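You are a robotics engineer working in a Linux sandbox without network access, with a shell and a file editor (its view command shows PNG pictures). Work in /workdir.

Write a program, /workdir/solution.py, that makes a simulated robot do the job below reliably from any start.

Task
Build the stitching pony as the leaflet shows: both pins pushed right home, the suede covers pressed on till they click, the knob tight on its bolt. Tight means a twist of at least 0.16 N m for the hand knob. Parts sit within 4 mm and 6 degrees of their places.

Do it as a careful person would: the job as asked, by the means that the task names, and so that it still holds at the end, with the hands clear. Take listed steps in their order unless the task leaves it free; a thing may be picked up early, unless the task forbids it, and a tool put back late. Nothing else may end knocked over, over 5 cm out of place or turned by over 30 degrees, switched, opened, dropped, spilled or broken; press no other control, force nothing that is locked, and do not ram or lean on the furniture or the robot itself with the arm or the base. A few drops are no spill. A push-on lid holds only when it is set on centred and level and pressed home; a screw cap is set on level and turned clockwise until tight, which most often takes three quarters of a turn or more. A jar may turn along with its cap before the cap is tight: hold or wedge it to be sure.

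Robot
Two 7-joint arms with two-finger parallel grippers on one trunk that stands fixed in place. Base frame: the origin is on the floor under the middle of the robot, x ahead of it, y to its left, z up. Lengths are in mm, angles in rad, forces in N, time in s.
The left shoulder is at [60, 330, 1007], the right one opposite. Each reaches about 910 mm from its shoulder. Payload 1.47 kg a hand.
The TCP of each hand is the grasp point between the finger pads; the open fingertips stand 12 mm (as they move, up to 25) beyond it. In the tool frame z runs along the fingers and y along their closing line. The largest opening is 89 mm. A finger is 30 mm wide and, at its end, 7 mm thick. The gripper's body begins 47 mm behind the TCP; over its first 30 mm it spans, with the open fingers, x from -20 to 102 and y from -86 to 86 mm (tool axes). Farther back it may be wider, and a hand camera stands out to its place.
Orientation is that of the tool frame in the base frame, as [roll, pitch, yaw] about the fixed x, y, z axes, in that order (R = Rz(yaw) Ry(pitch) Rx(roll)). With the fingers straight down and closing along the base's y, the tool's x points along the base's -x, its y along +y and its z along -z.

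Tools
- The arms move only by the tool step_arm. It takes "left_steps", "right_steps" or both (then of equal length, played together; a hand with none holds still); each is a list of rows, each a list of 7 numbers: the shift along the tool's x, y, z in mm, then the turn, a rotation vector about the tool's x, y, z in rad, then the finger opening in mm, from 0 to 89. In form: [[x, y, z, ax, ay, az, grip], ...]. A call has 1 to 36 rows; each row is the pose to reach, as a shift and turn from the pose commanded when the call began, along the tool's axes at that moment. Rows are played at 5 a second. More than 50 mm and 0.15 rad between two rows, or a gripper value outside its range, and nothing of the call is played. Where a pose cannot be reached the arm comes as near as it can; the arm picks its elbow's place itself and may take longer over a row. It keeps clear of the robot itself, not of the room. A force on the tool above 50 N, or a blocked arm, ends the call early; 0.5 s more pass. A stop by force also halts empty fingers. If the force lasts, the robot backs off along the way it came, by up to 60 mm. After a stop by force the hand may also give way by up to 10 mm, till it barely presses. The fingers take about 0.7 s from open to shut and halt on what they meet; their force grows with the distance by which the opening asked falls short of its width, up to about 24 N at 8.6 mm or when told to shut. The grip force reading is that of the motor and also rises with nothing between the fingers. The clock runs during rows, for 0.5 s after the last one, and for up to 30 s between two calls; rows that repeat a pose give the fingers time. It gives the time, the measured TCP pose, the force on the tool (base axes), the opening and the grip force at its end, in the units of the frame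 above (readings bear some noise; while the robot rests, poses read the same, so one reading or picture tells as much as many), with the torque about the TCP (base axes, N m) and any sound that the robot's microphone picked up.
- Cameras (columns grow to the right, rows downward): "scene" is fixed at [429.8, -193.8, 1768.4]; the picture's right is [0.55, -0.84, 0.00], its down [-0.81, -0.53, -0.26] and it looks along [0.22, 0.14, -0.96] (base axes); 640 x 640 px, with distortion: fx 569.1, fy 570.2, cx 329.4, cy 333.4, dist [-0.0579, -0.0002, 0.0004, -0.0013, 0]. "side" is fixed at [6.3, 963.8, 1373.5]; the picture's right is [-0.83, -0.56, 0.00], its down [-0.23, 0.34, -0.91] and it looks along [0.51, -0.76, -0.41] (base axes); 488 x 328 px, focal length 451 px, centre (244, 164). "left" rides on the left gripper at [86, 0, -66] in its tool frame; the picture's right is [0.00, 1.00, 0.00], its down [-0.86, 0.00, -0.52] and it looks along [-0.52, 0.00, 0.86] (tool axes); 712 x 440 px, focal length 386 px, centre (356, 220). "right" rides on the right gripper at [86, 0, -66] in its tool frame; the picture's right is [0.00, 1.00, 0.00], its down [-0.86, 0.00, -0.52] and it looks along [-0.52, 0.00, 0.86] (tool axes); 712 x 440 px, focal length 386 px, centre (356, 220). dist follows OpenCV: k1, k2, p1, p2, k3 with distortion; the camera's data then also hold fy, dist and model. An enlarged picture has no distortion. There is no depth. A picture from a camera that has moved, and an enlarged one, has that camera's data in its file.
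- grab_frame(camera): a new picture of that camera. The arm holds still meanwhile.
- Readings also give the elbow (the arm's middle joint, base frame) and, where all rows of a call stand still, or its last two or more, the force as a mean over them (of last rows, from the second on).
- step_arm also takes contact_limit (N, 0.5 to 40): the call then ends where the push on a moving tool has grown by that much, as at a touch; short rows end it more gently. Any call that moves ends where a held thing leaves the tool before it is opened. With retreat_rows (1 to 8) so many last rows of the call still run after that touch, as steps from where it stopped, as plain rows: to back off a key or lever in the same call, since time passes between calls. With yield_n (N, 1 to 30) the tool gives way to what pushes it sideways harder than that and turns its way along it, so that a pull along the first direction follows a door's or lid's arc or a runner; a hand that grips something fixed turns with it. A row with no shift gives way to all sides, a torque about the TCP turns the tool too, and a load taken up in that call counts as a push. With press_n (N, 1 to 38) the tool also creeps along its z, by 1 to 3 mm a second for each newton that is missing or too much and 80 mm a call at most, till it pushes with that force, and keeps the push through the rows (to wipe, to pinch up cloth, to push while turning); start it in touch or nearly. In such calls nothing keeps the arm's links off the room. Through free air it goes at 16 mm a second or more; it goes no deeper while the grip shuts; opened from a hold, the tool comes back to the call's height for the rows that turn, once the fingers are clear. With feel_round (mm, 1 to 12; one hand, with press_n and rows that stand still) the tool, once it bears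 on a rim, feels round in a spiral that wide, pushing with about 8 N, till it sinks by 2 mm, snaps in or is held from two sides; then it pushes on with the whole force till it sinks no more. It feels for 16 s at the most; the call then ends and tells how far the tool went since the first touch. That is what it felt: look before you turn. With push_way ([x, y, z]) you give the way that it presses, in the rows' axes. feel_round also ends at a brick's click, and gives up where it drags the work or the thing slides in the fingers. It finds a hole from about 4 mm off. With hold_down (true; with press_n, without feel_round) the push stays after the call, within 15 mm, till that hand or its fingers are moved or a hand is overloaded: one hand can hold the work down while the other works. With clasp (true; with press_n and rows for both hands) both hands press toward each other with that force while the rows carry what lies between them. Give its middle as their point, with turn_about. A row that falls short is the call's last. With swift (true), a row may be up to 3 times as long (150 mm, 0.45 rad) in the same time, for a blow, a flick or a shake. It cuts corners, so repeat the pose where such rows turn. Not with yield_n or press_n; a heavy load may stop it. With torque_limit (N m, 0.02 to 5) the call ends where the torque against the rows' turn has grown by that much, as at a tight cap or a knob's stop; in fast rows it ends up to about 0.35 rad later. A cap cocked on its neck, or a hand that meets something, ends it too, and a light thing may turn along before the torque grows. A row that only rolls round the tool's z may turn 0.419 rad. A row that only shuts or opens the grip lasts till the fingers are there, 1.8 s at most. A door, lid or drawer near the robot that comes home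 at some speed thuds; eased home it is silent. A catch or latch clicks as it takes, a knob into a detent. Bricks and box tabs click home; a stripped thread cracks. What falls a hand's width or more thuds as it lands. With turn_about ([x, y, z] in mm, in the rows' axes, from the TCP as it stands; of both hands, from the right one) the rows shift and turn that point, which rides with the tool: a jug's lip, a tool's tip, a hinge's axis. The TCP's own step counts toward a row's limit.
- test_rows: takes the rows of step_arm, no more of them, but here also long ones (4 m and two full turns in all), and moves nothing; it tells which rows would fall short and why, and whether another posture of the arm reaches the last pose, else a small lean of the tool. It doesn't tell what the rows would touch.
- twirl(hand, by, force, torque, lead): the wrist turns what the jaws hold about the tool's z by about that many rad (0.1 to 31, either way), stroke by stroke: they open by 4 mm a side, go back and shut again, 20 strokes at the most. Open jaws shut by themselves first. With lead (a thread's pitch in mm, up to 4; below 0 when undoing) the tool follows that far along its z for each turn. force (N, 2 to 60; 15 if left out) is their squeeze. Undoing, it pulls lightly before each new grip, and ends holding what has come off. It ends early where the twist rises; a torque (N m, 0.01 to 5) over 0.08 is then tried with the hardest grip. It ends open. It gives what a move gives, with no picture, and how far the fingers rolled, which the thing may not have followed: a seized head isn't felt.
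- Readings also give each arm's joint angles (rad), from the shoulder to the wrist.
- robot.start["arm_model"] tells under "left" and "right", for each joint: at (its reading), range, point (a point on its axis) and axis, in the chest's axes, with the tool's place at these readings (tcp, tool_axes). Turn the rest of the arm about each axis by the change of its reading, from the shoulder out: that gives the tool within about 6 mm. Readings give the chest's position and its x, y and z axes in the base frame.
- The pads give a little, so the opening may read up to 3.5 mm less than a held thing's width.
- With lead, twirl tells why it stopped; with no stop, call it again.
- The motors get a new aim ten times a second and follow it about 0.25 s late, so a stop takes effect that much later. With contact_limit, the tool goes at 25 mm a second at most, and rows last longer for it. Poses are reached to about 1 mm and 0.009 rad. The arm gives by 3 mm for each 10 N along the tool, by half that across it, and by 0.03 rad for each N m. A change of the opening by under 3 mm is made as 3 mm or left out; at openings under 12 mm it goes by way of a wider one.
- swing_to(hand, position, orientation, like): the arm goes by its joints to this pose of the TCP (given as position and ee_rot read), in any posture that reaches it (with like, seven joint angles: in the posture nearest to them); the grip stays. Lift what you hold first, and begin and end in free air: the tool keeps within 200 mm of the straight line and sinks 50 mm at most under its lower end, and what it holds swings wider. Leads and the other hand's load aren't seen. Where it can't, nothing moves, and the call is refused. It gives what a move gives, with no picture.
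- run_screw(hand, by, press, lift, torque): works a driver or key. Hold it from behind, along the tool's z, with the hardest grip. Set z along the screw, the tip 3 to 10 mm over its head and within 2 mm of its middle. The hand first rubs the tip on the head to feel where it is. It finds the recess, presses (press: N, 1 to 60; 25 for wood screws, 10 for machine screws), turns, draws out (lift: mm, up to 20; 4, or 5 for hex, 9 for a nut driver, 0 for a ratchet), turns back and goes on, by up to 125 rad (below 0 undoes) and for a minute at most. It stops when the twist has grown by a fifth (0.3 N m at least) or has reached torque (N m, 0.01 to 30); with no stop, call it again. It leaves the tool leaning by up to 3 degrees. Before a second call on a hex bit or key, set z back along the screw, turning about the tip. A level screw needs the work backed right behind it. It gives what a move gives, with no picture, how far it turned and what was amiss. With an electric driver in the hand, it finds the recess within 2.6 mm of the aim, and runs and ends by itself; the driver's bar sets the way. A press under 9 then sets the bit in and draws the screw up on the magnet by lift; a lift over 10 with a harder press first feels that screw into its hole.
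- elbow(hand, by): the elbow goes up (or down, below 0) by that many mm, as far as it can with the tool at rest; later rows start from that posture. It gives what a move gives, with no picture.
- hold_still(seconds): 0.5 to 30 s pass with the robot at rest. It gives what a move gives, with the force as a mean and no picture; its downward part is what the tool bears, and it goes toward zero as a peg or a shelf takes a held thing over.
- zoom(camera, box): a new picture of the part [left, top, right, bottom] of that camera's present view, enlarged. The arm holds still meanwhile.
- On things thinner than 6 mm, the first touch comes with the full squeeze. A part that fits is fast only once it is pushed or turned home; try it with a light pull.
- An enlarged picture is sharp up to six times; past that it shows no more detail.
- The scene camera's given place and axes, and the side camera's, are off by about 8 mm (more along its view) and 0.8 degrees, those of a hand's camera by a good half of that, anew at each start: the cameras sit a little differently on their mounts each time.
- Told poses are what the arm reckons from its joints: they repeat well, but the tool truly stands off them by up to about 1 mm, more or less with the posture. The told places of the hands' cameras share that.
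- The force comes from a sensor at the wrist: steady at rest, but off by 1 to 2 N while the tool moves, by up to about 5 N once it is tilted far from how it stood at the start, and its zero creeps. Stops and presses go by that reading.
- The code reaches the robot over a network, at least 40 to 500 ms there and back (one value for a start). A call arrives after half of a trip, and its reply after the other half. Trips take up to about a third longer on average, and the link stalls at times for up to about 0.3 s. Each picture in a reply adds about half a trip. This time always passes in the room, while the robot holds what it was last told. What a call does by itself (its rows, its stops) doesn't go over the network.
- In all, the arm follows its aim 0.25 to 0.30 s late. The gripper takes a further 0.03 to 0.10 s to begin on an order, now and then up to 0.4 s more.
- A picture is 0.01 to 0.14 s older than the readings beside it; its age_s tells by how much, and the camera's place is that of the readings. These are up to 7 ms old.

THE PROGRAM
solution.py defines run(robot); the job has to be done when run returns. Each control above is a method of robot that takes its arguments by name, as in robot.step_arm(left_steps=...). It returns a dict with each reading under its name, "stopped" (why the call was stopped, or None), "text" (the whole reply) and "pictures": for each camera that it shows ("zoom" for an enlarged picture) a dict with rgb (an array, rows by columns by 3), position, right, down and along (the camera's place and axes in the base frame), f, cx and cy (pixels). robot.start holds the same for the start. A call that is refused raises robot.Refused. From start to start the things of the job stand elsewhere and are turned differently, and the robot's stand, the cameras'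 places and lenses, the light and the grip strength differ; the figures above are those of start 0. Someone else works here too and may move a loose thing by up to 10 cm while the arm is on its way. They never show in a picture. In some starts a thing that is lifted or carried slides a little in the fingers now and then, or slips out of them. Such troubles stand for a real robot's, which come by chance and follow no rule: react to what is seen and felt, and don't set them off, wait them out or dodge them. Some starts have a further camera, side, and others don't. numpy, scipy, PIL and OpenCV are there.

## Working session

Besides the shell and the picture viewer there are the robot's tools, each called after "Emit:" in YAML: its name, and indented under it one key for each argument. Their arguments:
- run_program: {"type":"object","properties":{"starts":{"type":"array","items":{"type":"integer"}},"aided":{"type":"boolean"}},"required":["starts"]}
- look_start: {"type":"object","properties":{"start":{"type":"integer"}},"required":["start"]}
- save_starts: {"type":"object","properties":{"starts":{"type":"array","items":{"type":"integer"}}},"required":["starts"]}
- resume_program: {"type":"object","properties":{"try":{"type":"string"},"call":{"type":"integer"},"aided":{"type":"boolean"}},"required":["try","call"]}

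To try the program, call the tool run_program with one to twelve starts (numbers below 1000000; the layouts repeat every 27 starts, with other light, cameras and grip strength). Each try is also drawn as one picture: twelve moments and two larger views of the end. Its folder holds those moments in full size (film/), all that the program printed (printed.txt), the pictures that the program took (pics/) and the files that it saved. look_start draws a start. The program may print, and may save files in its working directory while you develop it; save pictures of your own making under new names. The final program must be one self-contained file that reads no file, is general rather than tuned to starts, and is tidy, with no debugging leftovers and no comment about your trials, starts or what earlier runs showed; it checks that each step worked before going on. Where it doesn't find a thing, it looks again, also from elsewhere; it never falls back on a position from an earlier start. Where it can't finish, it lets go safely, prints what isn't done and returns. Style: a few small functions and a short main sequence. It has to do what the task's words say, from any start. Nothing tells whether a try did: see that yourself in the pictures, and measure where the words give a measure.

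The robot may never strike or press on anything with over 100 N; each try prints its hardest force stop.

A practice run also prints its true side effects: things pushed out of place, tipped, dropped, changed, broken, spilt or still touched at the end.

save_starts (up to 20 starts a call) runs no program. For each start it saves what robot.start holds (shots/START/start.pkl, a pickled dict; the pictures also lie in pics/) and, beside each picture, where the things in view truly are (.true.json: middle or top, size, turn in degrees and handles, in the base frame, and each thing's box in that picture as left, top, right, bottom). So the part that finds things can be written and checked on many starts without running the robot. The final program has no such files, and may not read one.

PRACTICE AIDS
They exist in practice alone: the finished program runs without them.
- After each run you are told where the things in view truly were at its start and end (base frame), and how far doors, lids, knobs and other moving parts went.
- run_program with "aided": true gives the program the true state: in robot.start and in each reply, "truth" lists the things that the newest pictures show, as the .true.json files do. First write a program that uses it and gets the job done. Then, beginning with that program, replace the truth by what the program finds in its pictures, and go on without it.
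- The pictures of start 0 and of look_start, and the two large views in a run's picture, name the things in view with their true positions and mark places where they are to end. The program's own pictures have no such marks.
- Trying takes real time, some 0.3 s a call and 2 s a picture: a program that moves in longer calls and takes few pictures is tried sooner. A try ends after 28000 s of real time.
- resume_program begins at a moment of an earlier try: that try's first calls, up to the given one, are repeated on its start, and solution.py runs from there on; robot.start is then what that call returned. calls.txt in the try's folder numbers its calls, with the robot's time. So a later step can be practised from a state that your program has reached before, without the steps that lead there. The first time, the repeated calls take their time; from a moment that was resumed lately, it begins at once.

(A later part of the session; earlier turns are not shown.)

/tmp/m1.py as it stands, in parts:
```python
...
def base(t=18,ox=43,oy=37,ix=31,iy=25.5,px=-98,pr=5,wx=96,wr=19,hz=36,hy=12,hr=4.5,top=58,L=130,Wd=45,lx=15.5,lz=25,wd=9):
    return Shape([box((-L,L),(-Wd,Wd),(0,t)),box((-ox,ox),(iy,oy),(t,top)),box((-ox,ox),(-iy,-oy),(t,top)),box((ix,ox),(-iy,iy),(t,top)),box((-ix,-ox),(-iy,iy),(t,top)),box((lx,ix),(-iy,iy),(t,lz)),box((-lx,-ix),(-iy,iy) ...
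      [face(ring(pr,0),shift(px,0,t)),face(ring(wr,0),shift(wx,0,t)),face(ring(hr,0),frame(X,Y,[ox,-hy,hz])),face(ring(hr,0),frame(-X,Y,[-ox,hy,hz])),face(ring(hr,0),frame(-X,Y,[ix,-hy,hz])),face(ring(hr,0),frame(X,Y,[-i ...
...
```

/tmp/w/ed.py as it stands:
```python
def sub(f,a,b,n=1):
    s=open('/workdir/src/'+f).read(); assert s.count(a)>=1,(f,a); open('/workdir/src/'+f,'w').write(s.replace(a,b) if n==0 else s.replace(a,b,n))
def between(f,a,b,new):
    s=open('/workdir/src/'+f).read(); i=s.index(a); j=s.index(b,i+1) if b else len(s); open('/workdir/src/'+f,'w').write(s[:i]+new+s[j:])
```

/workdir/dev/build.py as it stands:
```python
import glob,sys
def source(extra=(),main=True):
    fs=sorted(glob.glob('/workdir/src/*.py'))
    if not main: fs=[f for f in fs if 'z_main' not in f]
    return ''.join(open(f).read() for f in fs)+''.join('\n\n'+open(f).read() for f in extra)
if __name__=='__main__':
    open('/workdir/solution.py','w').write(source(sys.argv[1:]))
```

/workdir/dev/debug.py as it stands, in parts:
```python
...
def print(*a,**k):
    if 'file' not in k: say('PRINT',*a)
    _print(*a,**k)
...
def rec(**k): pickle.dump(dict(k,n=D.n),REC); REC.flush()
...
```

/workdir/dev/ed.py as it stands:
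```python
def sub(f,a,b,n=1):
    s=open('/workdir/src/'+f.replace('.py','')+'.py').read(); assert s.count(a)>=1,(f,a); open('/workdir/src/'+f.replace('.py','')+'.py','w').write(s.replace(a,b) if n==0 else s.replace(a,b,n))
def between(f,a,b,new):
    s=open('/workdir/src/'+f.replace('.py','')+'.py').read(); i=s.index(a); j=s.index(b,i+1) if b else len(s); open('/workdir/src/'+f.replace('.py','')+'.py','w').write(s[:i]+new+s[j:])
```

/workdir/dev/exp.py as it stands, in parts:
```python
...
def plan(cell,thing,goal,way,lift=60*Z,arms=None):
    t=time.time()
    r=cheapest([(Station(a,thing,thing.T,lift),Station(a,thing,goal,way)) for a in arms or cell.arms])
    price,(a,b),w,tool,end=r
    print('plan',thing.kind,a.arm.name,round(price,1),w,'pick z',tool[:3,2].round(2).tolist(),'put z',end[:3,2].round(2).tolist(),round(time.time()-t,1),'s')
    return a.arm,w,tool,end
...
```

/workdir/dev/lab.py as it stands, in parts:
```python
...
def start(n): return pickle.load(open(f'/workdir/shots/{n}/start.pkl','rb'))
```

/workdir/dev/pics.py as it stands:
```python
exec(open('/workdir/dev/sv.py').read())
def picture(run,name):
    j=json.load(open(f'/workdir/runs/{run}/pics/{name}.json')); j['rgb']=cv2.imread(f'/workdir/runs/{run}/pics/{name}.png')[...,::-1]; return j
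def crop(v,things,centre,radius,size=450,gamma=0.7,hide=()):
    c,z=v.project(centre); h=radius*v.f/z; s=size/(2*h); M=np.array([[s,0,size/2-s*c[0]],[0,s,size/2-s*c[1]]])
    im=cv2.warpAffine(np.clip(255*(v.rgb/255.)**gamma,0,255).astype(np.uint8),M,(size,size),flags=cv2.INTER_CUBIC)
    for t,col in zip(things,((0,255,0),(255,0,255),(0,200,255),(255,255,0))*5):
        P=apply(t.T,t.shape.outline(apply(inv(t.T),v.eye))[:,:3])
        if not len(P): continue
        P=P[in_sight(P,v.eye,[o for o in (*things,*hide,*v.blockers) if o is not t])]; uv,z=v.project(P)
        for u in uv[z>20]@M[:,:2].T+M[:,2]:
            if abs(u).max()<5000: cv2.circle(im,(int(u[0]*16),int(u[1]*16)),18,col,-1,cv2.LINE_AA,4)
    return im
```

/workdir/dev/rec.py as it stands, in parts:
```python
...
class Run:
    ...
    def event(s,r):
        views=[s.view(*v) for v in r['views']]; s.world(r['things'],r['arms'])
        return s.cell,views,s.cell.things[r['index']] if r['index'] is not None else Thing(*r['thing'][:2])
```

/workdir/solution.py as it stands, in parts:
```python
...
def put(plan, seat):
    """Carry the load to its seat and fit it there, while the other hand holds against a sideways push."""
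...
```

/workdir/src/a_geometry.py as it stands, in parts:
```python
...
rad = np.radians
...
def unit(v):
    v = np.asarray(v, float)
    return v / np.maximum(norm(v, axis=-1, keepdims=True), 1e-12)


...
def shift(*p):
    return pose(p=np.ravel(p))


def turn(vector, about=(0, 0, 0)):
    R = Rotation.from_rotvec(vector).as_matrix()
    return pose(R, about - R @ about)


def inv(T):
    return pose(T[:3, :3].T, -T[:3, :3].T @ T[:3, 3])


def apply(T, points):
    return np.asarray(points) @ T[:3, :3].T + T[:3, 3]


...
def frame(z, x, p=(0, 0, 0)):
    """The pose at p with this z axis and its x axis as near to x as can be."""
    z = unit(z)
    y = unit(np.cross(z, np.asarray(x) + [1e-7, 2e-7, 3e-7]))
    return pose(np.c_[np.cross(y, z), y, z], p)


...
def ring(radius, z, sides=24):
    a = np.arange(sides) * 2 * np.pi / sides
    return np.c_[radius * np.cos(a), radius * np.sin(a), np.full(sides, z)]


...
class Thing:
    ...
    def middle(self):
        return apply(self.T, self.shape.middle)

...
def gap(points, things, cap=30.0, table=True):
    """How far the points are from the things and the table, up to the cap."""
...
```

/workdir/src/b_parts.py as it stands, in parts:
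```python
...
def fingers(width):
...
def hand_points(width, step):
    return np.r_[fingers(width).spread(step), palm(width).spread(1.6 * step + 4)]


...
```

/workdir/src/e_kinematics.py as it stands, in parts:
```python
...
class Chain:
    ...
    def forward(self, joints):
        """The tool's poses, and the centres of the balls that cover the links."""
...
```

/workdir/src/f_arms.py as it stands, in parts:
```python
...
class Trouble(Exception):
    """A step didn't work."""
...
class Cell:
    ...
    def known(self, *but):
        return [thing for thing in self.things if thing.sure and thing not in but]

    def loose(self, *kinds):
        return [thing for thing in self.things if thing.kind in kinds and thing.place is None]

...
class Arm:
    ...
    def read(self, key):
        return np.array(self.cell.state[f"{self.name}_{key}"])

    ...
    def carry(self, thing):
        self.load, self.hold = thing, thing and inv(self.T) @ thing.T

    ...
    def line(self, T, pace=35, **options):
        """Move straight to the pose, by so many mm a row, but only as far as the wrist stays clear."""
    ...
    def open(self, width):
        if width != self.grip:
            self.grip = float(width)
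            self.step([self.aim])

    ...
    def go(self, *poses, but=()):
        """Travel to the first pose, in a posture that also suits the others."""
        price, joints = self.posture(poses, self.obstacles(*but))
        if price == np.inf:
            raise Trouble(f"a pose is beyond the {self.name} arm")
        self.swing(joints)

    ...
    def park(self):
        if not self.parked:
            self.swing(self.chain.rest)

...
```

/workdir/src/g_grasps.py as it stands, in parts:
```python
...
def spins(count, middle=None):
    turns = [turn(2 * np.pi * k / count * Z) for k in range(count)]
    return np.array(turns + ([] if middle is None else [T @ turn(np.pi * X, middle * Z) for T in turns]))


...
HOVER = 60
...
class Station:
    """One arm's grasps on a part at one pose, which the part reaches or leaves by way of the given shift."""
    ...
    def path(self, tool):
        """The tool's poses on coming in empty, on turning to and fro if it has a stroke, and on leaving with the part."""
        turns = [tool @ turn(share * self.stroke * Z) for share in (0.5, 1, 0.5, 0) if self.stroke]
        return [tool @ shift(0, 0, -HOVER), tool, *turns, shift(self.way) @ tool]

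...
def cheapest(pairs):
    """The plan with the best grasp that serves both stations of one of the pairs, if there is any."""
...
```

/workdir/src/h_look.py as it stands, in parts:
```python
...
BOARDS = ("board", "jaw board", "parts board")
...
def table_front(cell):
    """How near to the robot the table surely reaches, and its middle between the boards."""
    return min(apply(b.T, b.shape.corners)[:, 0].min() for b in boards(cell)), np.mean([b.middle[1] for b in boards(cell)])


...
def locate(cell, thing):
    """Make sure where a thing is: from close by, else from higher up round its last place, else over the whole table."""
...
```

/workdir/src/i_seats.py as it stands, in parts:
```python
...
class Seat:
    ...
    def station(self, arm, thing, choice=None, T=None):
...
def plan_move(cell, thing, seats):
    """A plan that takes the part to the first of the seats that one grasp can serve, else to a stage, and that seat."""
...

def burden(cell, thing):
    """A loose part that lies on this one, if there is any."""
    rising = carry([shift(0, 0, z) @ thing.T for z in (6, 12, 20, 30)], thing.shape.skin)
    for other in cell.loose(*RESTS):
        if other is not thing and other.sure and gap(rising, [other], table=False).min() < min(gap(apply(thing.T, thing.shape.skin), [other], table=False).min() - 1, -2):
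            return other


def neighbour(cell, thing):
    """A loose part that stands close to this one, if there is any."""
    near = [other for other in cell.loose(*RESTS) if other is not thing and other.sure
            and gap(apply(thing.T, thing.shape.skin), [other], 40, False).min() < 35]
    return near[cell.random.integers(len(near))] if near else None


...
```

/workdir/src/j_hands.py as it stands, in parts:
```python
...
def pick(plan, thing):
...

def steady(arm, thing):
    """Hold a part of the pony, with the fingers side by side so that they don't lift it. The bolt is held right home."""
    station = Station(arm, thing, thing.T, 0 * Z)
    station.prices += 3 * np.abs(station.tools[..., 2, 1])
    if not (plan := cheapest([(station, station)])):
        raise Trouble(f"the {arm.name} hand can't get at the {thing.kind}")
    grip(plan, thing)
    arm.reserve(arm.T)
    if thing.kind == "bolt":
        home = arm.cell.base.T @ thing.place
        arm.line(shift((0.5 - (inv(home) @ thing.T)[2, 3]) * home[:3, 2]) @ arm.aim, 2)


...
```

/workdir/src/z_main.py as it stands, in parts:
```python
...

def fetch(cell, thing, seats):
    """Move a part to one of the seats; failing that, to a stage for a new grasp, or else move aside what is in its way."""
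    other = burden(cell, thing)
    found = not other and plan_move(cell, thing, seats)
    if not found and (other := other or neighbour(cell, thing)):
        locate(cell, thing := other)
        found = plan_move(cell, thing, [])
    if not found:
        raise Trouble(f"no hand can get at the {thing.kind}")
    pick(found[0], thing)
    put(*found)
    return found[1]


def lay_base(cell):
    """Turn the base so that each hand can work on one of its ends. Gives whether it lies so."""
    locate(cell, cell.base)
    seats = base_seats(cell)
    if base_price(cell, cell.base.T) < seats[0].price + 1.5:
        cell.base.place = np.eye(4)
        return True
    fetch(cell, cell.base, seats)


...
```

```bash
cd /workdir; export OMP_NUM_THREADS=1 OPENBLAS_NUM_THREADS=1; cat > /tmp/ed3.py <<'E'
exec(open('/workdir/dev/ed.py').read())
sub('i_seats','''def burden(''','''def shoves(thing, way):
    """The poses of the shut hand, in the part's frame, at which the fingertips stand low behind it for a push this way."""
    leans = np.vstack([Z] + [ring(lean, 1, 8) for lean in (0.4, 0.9, 1.6)])
    tools = (np.array([frame(-lean, way) for lean in leans])[:, None] @ spins(12)).reshape(-1, 4, 4)
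    tips, corners = carry(tools, fingers(0).corners), apply(thing.T, thing.shape.corners)
    low = tips[..., 2:] < tips[..., 2:].min(1, keepdims=True) + 1.5
    tools[:, :3, 3] = np.r_[thing.middle[:2], corners[:, 2].min() + 2.5] - (tips * low).sum(1) / low.sum(1)
    coming = carry(tools, np.vstack([hand_points(0, 8) - back * Z for back in (0, 20, 40)]))
    ahead = np.where(coming[..., 2] < corners[:, 2].max() + 2, coming @ way, -np.inf).max(1)
    tools[:, :3, 3] -= np.outer(ahead + 3 - (corners @ way).min(), way)
    return inv(thing.T) @ tools, np.zeros(len(tools)), np.abs(tools[:, :3, 0] @ way)


def plan_shove(cell, thing):
    """A plan that pushes a part toward the open table with the fingertips, if there is any."""
    stations, others = [], cell.known(thing)
    for way in ring(55, 0, 12):
        track = carry([shift(share * way + 2 * Z) @ thing.T for share in (0.1, 0.3, 0.6, 1)], thing.shape.skin)
        if gap(track, others).min() > -1.5 and track[-1, :, 0].min() > cell.front:
            room = gap(track[-1], [other for other in others if other.kind not in BOARDS], 50, False).min()
            for arm in cell.arms:
                stations.append(station := Station(arm, thing, thing.T, way, shoves(thing, unit(way))))
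                station.prices[0] += (50 - room) / 10 + cell.random.random()
                station.prices[1:] = np.inf
    return stations and cheapest([(station, station) for station in stations])


def burden(''')
sub('j_hands','''def steady(''','''def shove(plan, thing):
    arm, (hover, tool, away) = plan.arm, plan.source.path(plan.start)
    arm.other.park()
    arm.open(0)
    arm.go(hover, tool, away, but=[thing])
    arm.line(tool, 4, contact_limit=7) or arm.line(away, 4, contact_limit=5)
    thing.T = shift((arm.T - tool)[:3, 3] * (1, 1, 0)) @ thing.T
    arm.line(shift(-4 * unit(plan.source.way)) @ arm.aim @ shift(0, 0, -HOVER), 12)


def steady(''')
between('z_main','def fetch(','def lay_base','''def fetch(cell, thing, seats):
    """Move a part to one of the seats; failing that, to a stage for a new grasp, or else make room round it. Gives the seat."""
    other = burden(cell, thing)
    found = not other and plan_move(cell, thing, seats)
    if not found and (other := other or neighbour(cell, thing)):
        locate(cell, thing := other)
        found = plan_move(cell, thing, [])
    if found:
        pick(found[0], thing)
        put(*found)
        return found[1]
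    if not (plan := plan_shove(cell, thing)):
        raise Trouble(f"no hand can get at the {thing.kind}")
    shove(plan, thing)


''')
E
python3 /tmp/ed3.py; cat dev/lab.py | head -20; cat > /tmp/far.py <<'E'
exec(open('/workdir/dev/rec.py').read())
import time
np.set_printoptions(precision=2,suppress=True,linewidth=200)
R=Run('037_start13')
ev=[r for r in R.recs if r['what']=='find' and r['n']==447][0]
cell,views,_=R.event(ev); cell.front=table_front(cell)[0]
w=cell.loose('washer')[0]; B=cell.base.T
for a in cell.arms:
    cell.state[a.name+'_joint angles']=a.chain.rest; a.T=a.aim=a.chain.forward(a.chain.rest)[0]
cases={f'far {x} yaw {y}':shift(x,-318,753.7)@turn(rad(y)*Z)@frame(Y,Z) for x in (938,) for y in (60,)}
cases.update({'on base':B@shift(62,20,20.8),'on base2':B@shift(62,0,20.8),'on base3':B@shift(58,-12,20.8),'recess':B@shift(100,2,8.8),'beside base':B@shift(0,60,2.8),'beside base2':B@shift(0,-60,2.8),'spacer top':B@shift(0,0,76.8)})
for name,T in cases.items():
    w.T=T; t0=time.time(); p=plan_shove(cell,w)
    print(name,p and (round(p.price,1),p.arm.name,p.start[:3,2],p.start[:3,0],'way',B[:3,:3].T@p.source.way,'at',apply(inv(B),p.start[:3,3]+24*p.start[:3,2])),round(time.time()-t0,1))
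E
python3 /tmp/far.py
```

```text
import sys,pickle,time,json; sys.path.insert(0,'/workdir/dev')
import build
exec(compile(build.source(main=False),'solution','exec'))
np.set_printoptions(precision=2,suppress=True,linewidth=170)
def start(n): return pickle.load(open(f'/workdir/shots/{n}/start.pkl','rb'))
far 938 yaw 60 (np.float64(17.8), 'right', array([ 0.85, -0.  , -0.53]), array([ 0.53, -0.  ,  0.85]), 'way', array([-55.  ,   0.49,   0.07]), 'at', array([371.19, 429.68,  12.79])) 0.6
on base (np.float64(18.6), 'right', array([ 0.  ,  0.85, -0.53]), array([-0.87, -0.26, -0.42]), 'way', array([ -0.49, -55.  ,  -0.  ]), 'at', array([ 53.56, 112.42,  29.55])) 0.7
on base2 (np.float64(24.4), 'right', array([-0.47,  0.47, -0.74]), array([ 0.44, -0.6 , -0.66]), 'way', array([ 0.49, 55.  ,  0.  ]), 'at', array([  53.23, -109.62,   28.74])) 0.5
on base3 (np.float64(19.6), 'right', array([ 0.  ,  0.85, -0.53]), array([ 0.87, -0.26, -0.42]), 'way', array([ 0.49, 55.  ,  0.  ]), 'at', array([  47.92, -104.25,   29.54])) 0.5
recess [] 0.0
beside base None 0.3
beside base2 (np.float64(20.7), 'right', array([ 0.85,  0.  , -0.53]), array([ 0.53, -0.  ,  0.85]), 'way', array([-55.  ,   0.49,   0.07]), 'at', array([ 22.81, -49.41,  13.69])) 0.2
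spacer top None 0.3
```

```bash
cd /workdir; export OMP_NUM_THREADS=1 OPENBLAS_NUM_THREADS=1; cat > /tmp/ed4.py <<'E'
exec(open('/workdir/dev/ed.py').read())
between('i_seats','def shoves(','def plan_shove','''def shoves(thing, way):
    """The poses of the shut hand, in the part's frame, at which the fingertips stand low behind it for a push this way."""
    leans = np.vstack([Z] + [apply(frame(Z, way), ring(lean, 1, 8)) for lean in (0.4, 0.9, 1.6)])
    tools = (np.array([frame(-lean, way) for lean in leans])[:, None] @ spins(12)).reshape(-1, 4, 4)
    tips, corners = carry(tools, fingers(0).corners), apply(thing.T, thing.shape.corners)
    low = tips[..., 2:] < tips[..., 2:].min(1, keepdims=True) + 1.5
    tools[:, :3, 3] = np.r_[thing.middle[:2], corners[:, 2].min() + 2.5] - (tips * low).sum(1) / low.sum(1)
    coming = carry(tools, np.vstack([hand_points(0, 8) - back * Z for back in (0, 20, 40)]))
    ahead = np.where(coming[..., 2] < corners[:, 2].max() + 2, coming @ way, -np.inf).max(1)
    tools[:, :3, 3] -= np.outer(ahead + 3 - (corners @ way).min(), way)
    tools = np.vstack([shift(aside * np.cross(Z, way)) @ tools[ahead < thing.middle @ way + 30] for aside in (0, 7, -7)])
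    return inv(thing.T) @ tools, np.zeros(len(tools)), 3 * np.abs(tools[:, :3, 0] @ way) + 6 * np.arange(len(tools)) / len(tools)


''')
E
python3 /tmp/ed4.py;python3 /tmp/far.py
```

```text
far 938 yaw 60 None 0.7
on base None 2.3
on base2 None 0.9
on base3 None 0.8
recess [] 0.0
beside base None 1.1
beside base2 (np.float64(20.5), 'right', array([ 0.67, -0.  , -0.74]), array([ 0.74, -0.  ,  0.67]), 'way', array([-55.  ,   0.49,   0.07]), 'at', array([ 22.74, -57.08,  10.64])) 0.4
spacer top None 0.3
```

```bash
cd /workdir; ls; wc -l src/*.py
```

```text
dev
pics
runs
shots
solution.py
src
start0
   238 src/a_geometry.py
   103 src/b_parts.py
   154 src/c_vision.py
   234 src/d_find.py
    84 src/e_kinematics.py
   298 src/f_arms.py
   126 src/g_grasps.py
   144 src/h_look.py
   234 src/i_seats.py
   120 src/j_hands.py
   184 src/k_fitting.py
   122 src/z_main.py
  2041 total
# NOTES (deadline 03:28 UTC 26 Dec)
Leaflet order: 1 base; 2 spacer into socket middle (holes low, along base axis); 3 two jaws (bent inward); 4 two pins from opposite ends;
5 two covers; 6 bolt from the post-hole end ("left"); 7 washer; 8 knob (hub first); 9 wax into recess + post into small hole; 10 reel on post.
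Layouts (27): base any yaw; jaws standing/leaning/lying on things; covers lying; spacer sometimes lying; pins sometimes off cradle.
shots/0..19,27,28 saved (layouts 20..26 kept unseen so far). Table z=740, boards' top 749.
Table axis-aligned, 1350x800; right wall y = (mid between boards) - 675 +-15 (worst -620); leaflet = A-frame 420 wide, foot x 750-920, yaw +-15.
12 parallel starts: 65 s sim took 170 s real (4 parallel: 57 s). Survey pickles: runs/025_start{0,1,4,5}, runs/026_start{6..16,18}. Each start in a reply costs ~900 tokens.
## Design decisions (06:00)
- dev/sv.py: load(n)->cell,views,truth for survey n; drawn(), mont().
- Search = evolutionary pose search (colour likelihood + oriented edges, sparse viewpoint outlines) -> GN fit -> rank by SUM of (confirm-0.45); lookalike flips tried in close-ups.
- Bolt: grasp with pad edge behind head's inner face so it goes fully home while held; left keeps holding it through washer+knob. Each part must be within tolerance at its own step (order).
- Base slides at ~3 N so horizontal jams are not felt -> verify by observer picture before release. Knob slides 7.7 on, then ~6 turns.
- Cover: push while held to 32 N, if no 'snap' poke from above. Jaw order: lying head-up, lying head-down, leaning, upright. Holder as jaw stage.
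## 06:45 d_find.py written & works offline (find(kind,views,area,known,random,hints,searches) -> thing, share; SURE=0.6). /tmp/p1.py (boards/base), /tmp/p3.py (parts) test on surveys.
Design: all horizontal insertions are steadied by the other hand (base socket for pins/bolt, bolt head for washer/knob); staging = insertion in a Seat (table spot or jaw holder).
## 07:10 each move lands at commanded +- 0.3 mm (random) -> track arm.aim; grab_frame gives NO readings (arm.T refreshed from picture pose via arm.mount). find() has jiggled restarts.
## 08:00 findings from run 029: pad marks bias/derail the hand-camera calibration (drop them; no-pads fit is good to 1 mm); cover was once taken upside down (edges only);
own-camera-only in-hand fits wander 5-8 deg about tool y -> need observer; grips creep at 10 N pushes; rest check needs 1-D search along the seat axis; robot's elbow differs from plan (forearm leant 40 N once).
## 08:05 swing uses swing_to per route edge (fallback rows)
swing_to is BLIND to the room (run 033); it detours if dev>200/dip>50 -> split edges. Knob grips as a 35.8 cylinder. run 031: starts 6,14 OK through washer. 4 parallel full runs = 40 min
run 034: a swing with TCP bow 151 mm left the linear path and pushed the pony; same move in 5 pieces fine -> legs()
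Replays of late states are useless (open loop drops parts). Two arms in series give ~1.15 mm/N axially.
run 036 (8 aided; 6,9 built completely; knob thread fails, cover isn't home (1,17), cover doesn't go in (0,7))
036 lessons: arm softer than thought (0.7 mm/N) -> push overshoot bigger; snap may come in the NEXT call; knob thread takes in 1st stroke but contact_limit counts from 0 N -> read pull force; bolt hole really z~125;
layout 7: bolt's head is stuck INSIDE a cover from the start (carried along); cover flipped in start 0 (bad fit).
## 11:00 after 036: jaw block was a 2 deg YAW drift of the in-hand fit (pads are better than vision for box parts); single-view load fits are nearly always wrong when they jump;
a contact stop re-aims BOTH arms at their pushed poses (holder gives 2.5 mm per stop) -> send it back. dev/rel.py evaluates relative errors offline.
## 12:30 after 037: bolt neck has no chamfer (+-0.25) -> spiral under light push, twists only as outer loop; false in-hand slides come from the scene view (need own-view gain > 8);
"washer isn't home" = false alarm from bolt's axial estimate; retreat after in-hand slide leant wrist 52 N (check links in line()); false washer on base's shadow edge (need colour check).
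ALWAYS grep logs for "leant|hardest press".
```

```bash
cd /workdir; cat src/z_main.py; cat dev/debug.py; cat dev/build.py
```

```text
# ---------------------------------------------------------------- the job

ORDER = ("spacer", "jaw", "jaw", "pin", "pin", "cover", "cover", "bolt", "washer", "knob", "wax", "post", "reel")


def set_down(arm):
    """Put the load on a free spot, or failing that right below."""
    thing, choice = arm.load, (inv(arm.hold)[None], np.array([arm.span]), np.zeros(1))
    seats = {seat.station(arm, thing, choice): seat for seat in stages(arm.cell, thing)}
    for station, seat in seats.items():
        station.prices += seat.price / 2
    with contextlib.suppress(Trouble):
        if seats and (plan := cheapest([(station, station) for station in seats])):
            put(plan, seats[plan.target])
    if arm.load:
        if "reach" in (arm.line(shift(0, 0, TABLE - arm.T[2, 3]) @ arm.aim, 4, contact_limit=5) or ""):
            raise Trouble(f"there is no place to put the {thing.kind} down")
        let_go(arm)


def clear_hands(cell):
    """Let go of everything safely and park the arms."""
    for arm in sorted(cell.arms, key=lambda arm: bool(arm.load)):
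        arm.reserve()
        if arm.span is not None and (not arm.load or arm.load.fast):
            let_go(arm)
        elif not arm.parked:
            arm.back_off()
        if arm.load:
            set_down(arm)
        with contextlib.suppress(Trouble):
            arm.park()
    for arm in cell.arms:
        arm.park()


def fetch(cell, thing, seats):
    """Move a part to one of the seats; failing that, to a stage for a new grasp, or else make room round it. Gives the seat."""
    other = burden(cell, thing)
    found = not other and plan_move(cell, thing, seats)
    if not found and (other := other or neighbour(cell, thing)):
        locate(cell, thing := other)
        found = plan_move(cell, thing, [])
    if found:
        pick(found[0], thing)
        put(*found)
        return found[1]
    if not (plan := plan_shove(cell, thing)):
        raise Trouble(f"no hand can get at the {thing.kind}")
    shove(plan, thing)


def lay_base(cell):
    """Turn the base so that each hand can work on one of its ends. Gives whether it lies so."""
    locate(cell, cell.base)
    seats = base_seats(cell)
    if base_price(cell, cell.base.T) < seats[0].price + 1.5:
        cell.base.place = np.eye(4)
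        return True
    fetch(cell, cell.base, seats)


def install(cell, kind):
    """Work on the next loose part of this kind. Gives whether it is built."""
    thing, seats = next_part(cell, kind)
    cell.snapping = thing if kind == "cover" else None
    locate(cell, thing)
    seat = min(seats, key=lambda seat: seat.short(thing))
    if not thing.fast and (seat.short(thing) > 3.5 or kind == "knob"):
        seat = fetch(cell, thing, seats)
        if seat not in seats:
            return False
    if kind == "knob":
        tighten(cell, thing, seat)
    elif not thing.fast and (kind == "cover" or kind in ("pin", "bolt") and seat.short(thing) > 1.5) and seat.short(thing) < ENOUGH[kind] + 3:
        press(cell, thing, seat)
    if seat.short(thing) > -5 if kind == "knob" else not thing.fast and (seat.short(thing) > 3.5 or kind == "cover"):
        raise Trouble(f"the {kind} isn't home")
    if kind != "knob":
        thing.T = cell.base.T @ seat.place
    cell.add(thing, seat.place)
    return True


def build(cell, kind):
    """Work toward one more part of this kind, on a base that lies well. Gives whether it is built."""
    return (cell.built("base") or lay_base(cell)) and install(cell, kind)


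def persist(cell, step, *arguments):
    """Repeat a step until it tells that it is done, and start afresh after each trouble."""
    troubled = False
    for _ in range(14):
        try:
            if troubled:
                clear_hands(cell)
                if cell.built(*RESTS):
                    locate(cell, cell.base)
                elif cell.built("base"):
                    cell.base.place = None
            troubled = False
            if step(cell, *arguments):
                return
        except Trouble as trouble:
            print(f"Starting this step afresh: {trouble}")
            troubled = True
    raise Trouble("it failed too often")


def run(robot):
    cell = Cell(robot)
    try:
        persist(cell, survey)
        for kind in ORDER:
            persist(cell, build, kind)
        print("The pony is built.")
    except Trouble as trouble:
        print(f"Stopped, as {trouble}. Not done:", ", ".join(ORDER[len(cell.built(*RESTS)):]))
    with contextlib.suppress(Trouble):
        clear_hands(cell)
import os,sys,time,pickle,traceback
exec(open('/workdir/dev/truth.py').read())
np.set_printoptions(precision=1,suppress=True,linewidth=200)
class D: n=0; cell=None; depth=0; truth=[]; pics=0
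LOG=open('log.txt','w')
def say(*a):
    print(f"[{D.n} {D.cell.state['clock']:.0f}s c{time.process_time():.0f}]"+' '*D.depth,*a,file=LOG,flush=True)
_print=print
def print(*a,**k):
    if 'file' not in k: say('PRINT',*a)
    _print(*a,**k)
REC=open('rec.pkl','wb')
def rec(**k): pickle.dump(dict(k,n=D.n),REC); REC.flush()
def slim(cell): return {k:v for k,v in cell.state.items() if k.startswith(('left_','right_','clock'))}
def wrap(name,owner=None):
    def deco(f):
        old=getattr(owner,name) if owner else globals()[name]
        def new(*a,**k): return f(old,*a,**k)
        setattr(owner,name,new) if owner else globals().__setitem__(name,new)
    return deco
@wrap('call',Cell)
def _(old,cell,c,**k):
    D.n+=1; D.cell=cell; before={a.name:(a.joints,a.aim) for a in cell.arms}; t0=cell.state['clock']
    try: r=old(cell,c,**k)
    except Trouble as e: say('REFUSED',str(e)[:150]); rec(what='refused',control=c,args=k,before=before,text=str(e)); raise
    if r.get('pictures'): D.pics+=1; rec(what='picture',k=D.pics,cam=k['camera'],pic={a:b for a,b in list(r['pictures'].values())[0].items() if a!='rgb'},state=slim(cell))
    else: rec(what='move',control=c,args=k,before=before,state=slim(cell),dt=cell.state['clock']-t0,stopped=r['stopped'])
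    if r.get('truth'): D.truth=r['truth']
    extra=' | '.join(l for l in r['text'].split('\n') if l and not l.startswith(('left_','right_','clock','chest','right joints','left joints','taken','truth')))
    if extra and (c=='step_arm' or c=='swing_to' and r['stopped']): say('  >',extra.split('; the commanded')[0].replace('the force on the tool changed by as much as was asked','CONTACT')[:260])
    return r
def terr(t):
    c=[np.array(x['centre']) for x in D.truth if NAMES.get(x['name'])==t.kind]
    return f" true{t.middle-min(c,key=lambda p:norm(p-t.middle))}" if c else ''
def shot(views,things,tag,but=()):
    ims=[]
    for v in views[:4]:
        im=np.clip(255*(v.levels[0]/255.)**0.75,0,255).astype(np.uint8); im=cv2.resize(im,None,fx=1.5,fy=1.5,interpolation=cv2.INTER_CUBIC)
        for t,col in zip(things,((0,255,0),(0,200,255),(255,0,255),(255,255,0))*5):
            P=apply(t.T,t.shape.outline(apply(inv(t.T),v.eye))[:,:3])
            if not len(P): continue
            P=P[in_sight(P,v.eye,[o for o in D.cell.known(t,*but)+v.blockers])]; uv,z=v.project(P)
            for u in (uv[(z>20)&v.covers(uv)]+.5)*1.5-.5: cv2.circle(im,(int(u[0]*16),int(u[1]*16)),16,col,-1,cv2.LINE_AA,4)
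        ims.append(im if im.shape[0]<=660 else cv2.resize(im,(im.shape[1]*660//im.shape[0],660),interpolation=cv2.INTER_AREA))
    if ims: cv2.imwrite(f'd{D.n:04d}_{tag}.jpg',np.hstack([np.pad(i,((0,660-i.shape[0]),(0,0),(0,0))) for i in ims])[...,::-1],[1,85])
@wrap('__init__',View)
def _(old,v,*a,**k): old(v,*a,**k); v.k=D.pics
def pack(t): return (t.kind,t.T,t.place,t.sure,t.fast)
def dump(what,views,t,**k):
    c=D.cell; rec(what=what,views=[(v.k,v.lens.T,v.lens.kind) for v in views],things=[pack(x) for x in c.things],thing=pack(t),index=c.things.index(t) if t in c.things else None,truth=D.truth,arms=[(a.T,a.hold,a.span,a.load and c.things.index(a.load)) for a in c.arms],**k)
def delta(t,T0): return f"d{t.middle-apply(T0,t.shape.middle)} r{np.degrees(rotvec(t.T@inv(T0)))}"
def share(t,views): c,o=D.cell.looks_of(t); m=confirmed(c,views,o); return f"share {m.mean():.2f}/{len(m)}"
@wrap('find')
def _(old,kind,views,*a,**k):
    t,s=old(kind,views,*a,**k); dump('find',views,t,area=a[0],share=s); say('find',kind,t.middle,'up',t.T[2,:3].round(2).tolist(),f'{s:.2f}',len(views),'views'+terr(t))
    if D.depth and len(views)<=4: shot(views,[t],'find_'+kind.replace(' ','_'),[x for x in D.cell.things if x not in a[1]])
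    return t,s
@wrap('recheck')
def _(old,cell,t,views,*a):
    T0=t.T; dump('recheck',views,t,weight=a[0],poses=a[1:])
    try: old(cell,t,views,*a)
    finally: say('recheck',t.kind,delta(t,T0),share(t,views),len(views),'views'+terr(t)); (shot(views,[t],'re_'+t.kind.replace(' ','_')) if t.place is None else 0)
@wrap('see_load')
def _(old,arm,views,seat):
    t=arm.load; T0=t.T; dump('load',views,t,arm=arm.name); old(arm,views,seat); R=arm.T[:3,:3]
    say('load',t.kind,'tool d',(t.middle-apply(T0,t.shape.middle))@R,'r',np.degrees(rotvec(t.T@inv(T0)))@R,share(t,views),len(views),'views'+terr(t))
    shot(views,[t]+[x for x in D.cell.built('base',*RESTS) if norm(x.middle-t.middle)<300],'load_'+t.kind)
@wrap('push')
def _(old,arm,tool,axis,force,pace=1.6):
    r=old(arm,tool,axis,force,pace); e=arm.T[:3,3]-tool[:3,3]
    say(f'push {force} short {-e@axis:.1f} side',e-axis*(e@axis),'F',arm.read('force'),'w',arm.read('width')); return r
@wrap('click')
def _(old,arm,t,tool,axis,reach):
    r=old(arm,t,tool,axis,reach); say('click',r,t.fast,'short %.1f'%((tool-arm.T)[:3,3]@axis),'F',arm.read('force')); return r
@wrap('start_thread')
def _(old,arm,idle):
    r=old(arm,idle); say('thread',r,'idle',idle,'F',arm.read('force')); return r
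@wrap('screw')
def _(old,arm,angle,*a,**k):
    r=old(arm,angle,*a,**k); say(f"screw {angle:.2f} -> {r[0]:.2f} Mz {arm.read('moment')@arm.T[:3,2]:.3f} F",arm.read('force')@arm.T[:3,:3],'w',arm.read('width'),'at',arm.T[:3,3],'q7',arm.joints[6].round(2),'elbow',arm.read('elbow')); return r
@wrap('grip')
def _(old,plan,t):
    say('grip',t.kind,plan.arm.name,f'price {plan.price:.1f} w {plan.width}','z',plan.start[:3,2].round(2).tolist(),'->',plan.end[:3,2].round(2).tolist(),'local',(inv(t.T)@plan.start)[:3,3])
    try: return old(plan,t)
    finally: say(' width',plan.arm.read('width'),'F',plan.arm.read('force'))
@wrap('withdraw')
def _(old,arm,t,seat):
    old(arm,t,seat); say(f'rest {t.kind} short {seat.short(t):.1f} fast {t.fast}')
@wrap('swing',Arm)
def _(old,arm,goal):
    t=arm.cell.state['clock']; old(arm,goal); e=np.abs(arm.joints-goal).max()
    d=norm(arm.chain.forward(arm.joints)[1]-arm.chain.forward(goal)[1],axis=1).max()
    if d>60: say(f'swing {arm.name} ended {e:.1f} rad, {d:.0f} mm off')
def nest(name):
    @wrap(name)
    def _(old,*a,**k):
        say(name.upper(),*[x.kind if isinstance(x,(Thing,Seat)) else x for x in a if isinstance(x,(Thing,Seat,str))],*[f'STAGE {x.T[:3,3]} up{x.T[2,:3]}' for x in a if isinstance(x,Seat) and x.carrier is not D.cell.base]); D.depth+=1
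        try: return old(*a,**k)
        finally: D.depth-=1
for name in ('locate','put','steady','press','tighten','set_down','clear_hands','install','lay_base'): nest(name)
def keep(cell):
    T=cell.things
    pickle.dump(dict(n=D.n,things=[(t.kind,t.T,t.place,t.sure,t.fast) for t in T],arms=[(a.lens.T,a.lens.grey,a.grip,a.mount,a.aim) for a in cell.arms],scene=(cell.scene.lens.T,cell.scene.lens.grey),start=D.start,state={k:v for k,v in cell.state.items() if k!='pictures'}),open(f'ck{D.n}.pkl','wb'))
    say('checkpoint',D.n)
def restore(robot,path):
    d=pickle.load(open(path,'rb')); now=dict(robot.start); robot.start.update(d['start']); D.start=d['start']; cell=D.cell=Cell(robot); D.n=d['n']; cell.state.update(d['state']); cell.state.update(now)
    for k,T,p,s,f in d['things']: t=Thing(k,T); t.place,t.sure,t.fast=p,s,f; cell.things.append(t)
    cell.base=cell.things[0]; cell.front=table_front(cell)[0]; [cell.add(t,t.place) for t in cell.built(*RESTS)[:1]]; cell.scene.lens.T,cell.scene.lens.grey=d['scene']
    for a,x in zip(cell.arms,d['arms']): a.lens.T,a.lens.grey,a.grip,a.mount,a.aim=x; a.T=a.reading()
    return cell
@wrap('clear_hands')
def _(old,cell):
    D.troubles=getattr(D,'troubles',0)+1
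    if D.troubles>getattr(D,'most',6) or cell.state['clock']>2000: raise SystemExit('dev stop')
    old(cell)
@wrap('persist')
def _(old,cell,step,*a):
    if getattr(D,'resumed',0) and (step is survey or a and not cell.loose(*a)): return
    if getattr(D,'stop',None) in a: raise Trouble('dev stop')
    old(cell,step,*a); keep(cell)
@wrap('run')
def _(old,robot):
    global Cell
    if RESUME:
        cell=restore(robot,RESUME); rec(what='start',start=D.start); D.resumed=1; Cell=lambda r:cell
    else:
        rec(what='start',start={k:v for k,v in robot.start.items() if k!='truth'}); D.start={k:v for k,v in robot.start.items() if k!='truth'}; D.cell=type('C',(),dict(state=robot.start))
    try: old(robot)
    except SystemExit: _print('DEV STOP')
    except Exception: say(traceback.format_exc()); _print('CRASH',traceback.format_exc()[-300:])
    import resource; _print('cpu',round(time.process_time()),'MB',resource.getrusage(0).ru_maxrss//1024)
RESUME=None
import glob,sys
def source(extra=(),main=True):
    fs=sorted(glob.glob('/workdir/src/*.py'))
    if not main: fs=[f for f in fs if 'z_main' not in f]
    return ''.join(open(f).read() for f in fs)+''.join('\n\n'+open(f).read() for f in extra)
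if __name__=='__main__':
    open('/workdir/solution.py','w').write(source(sys.argv[1:]))
```

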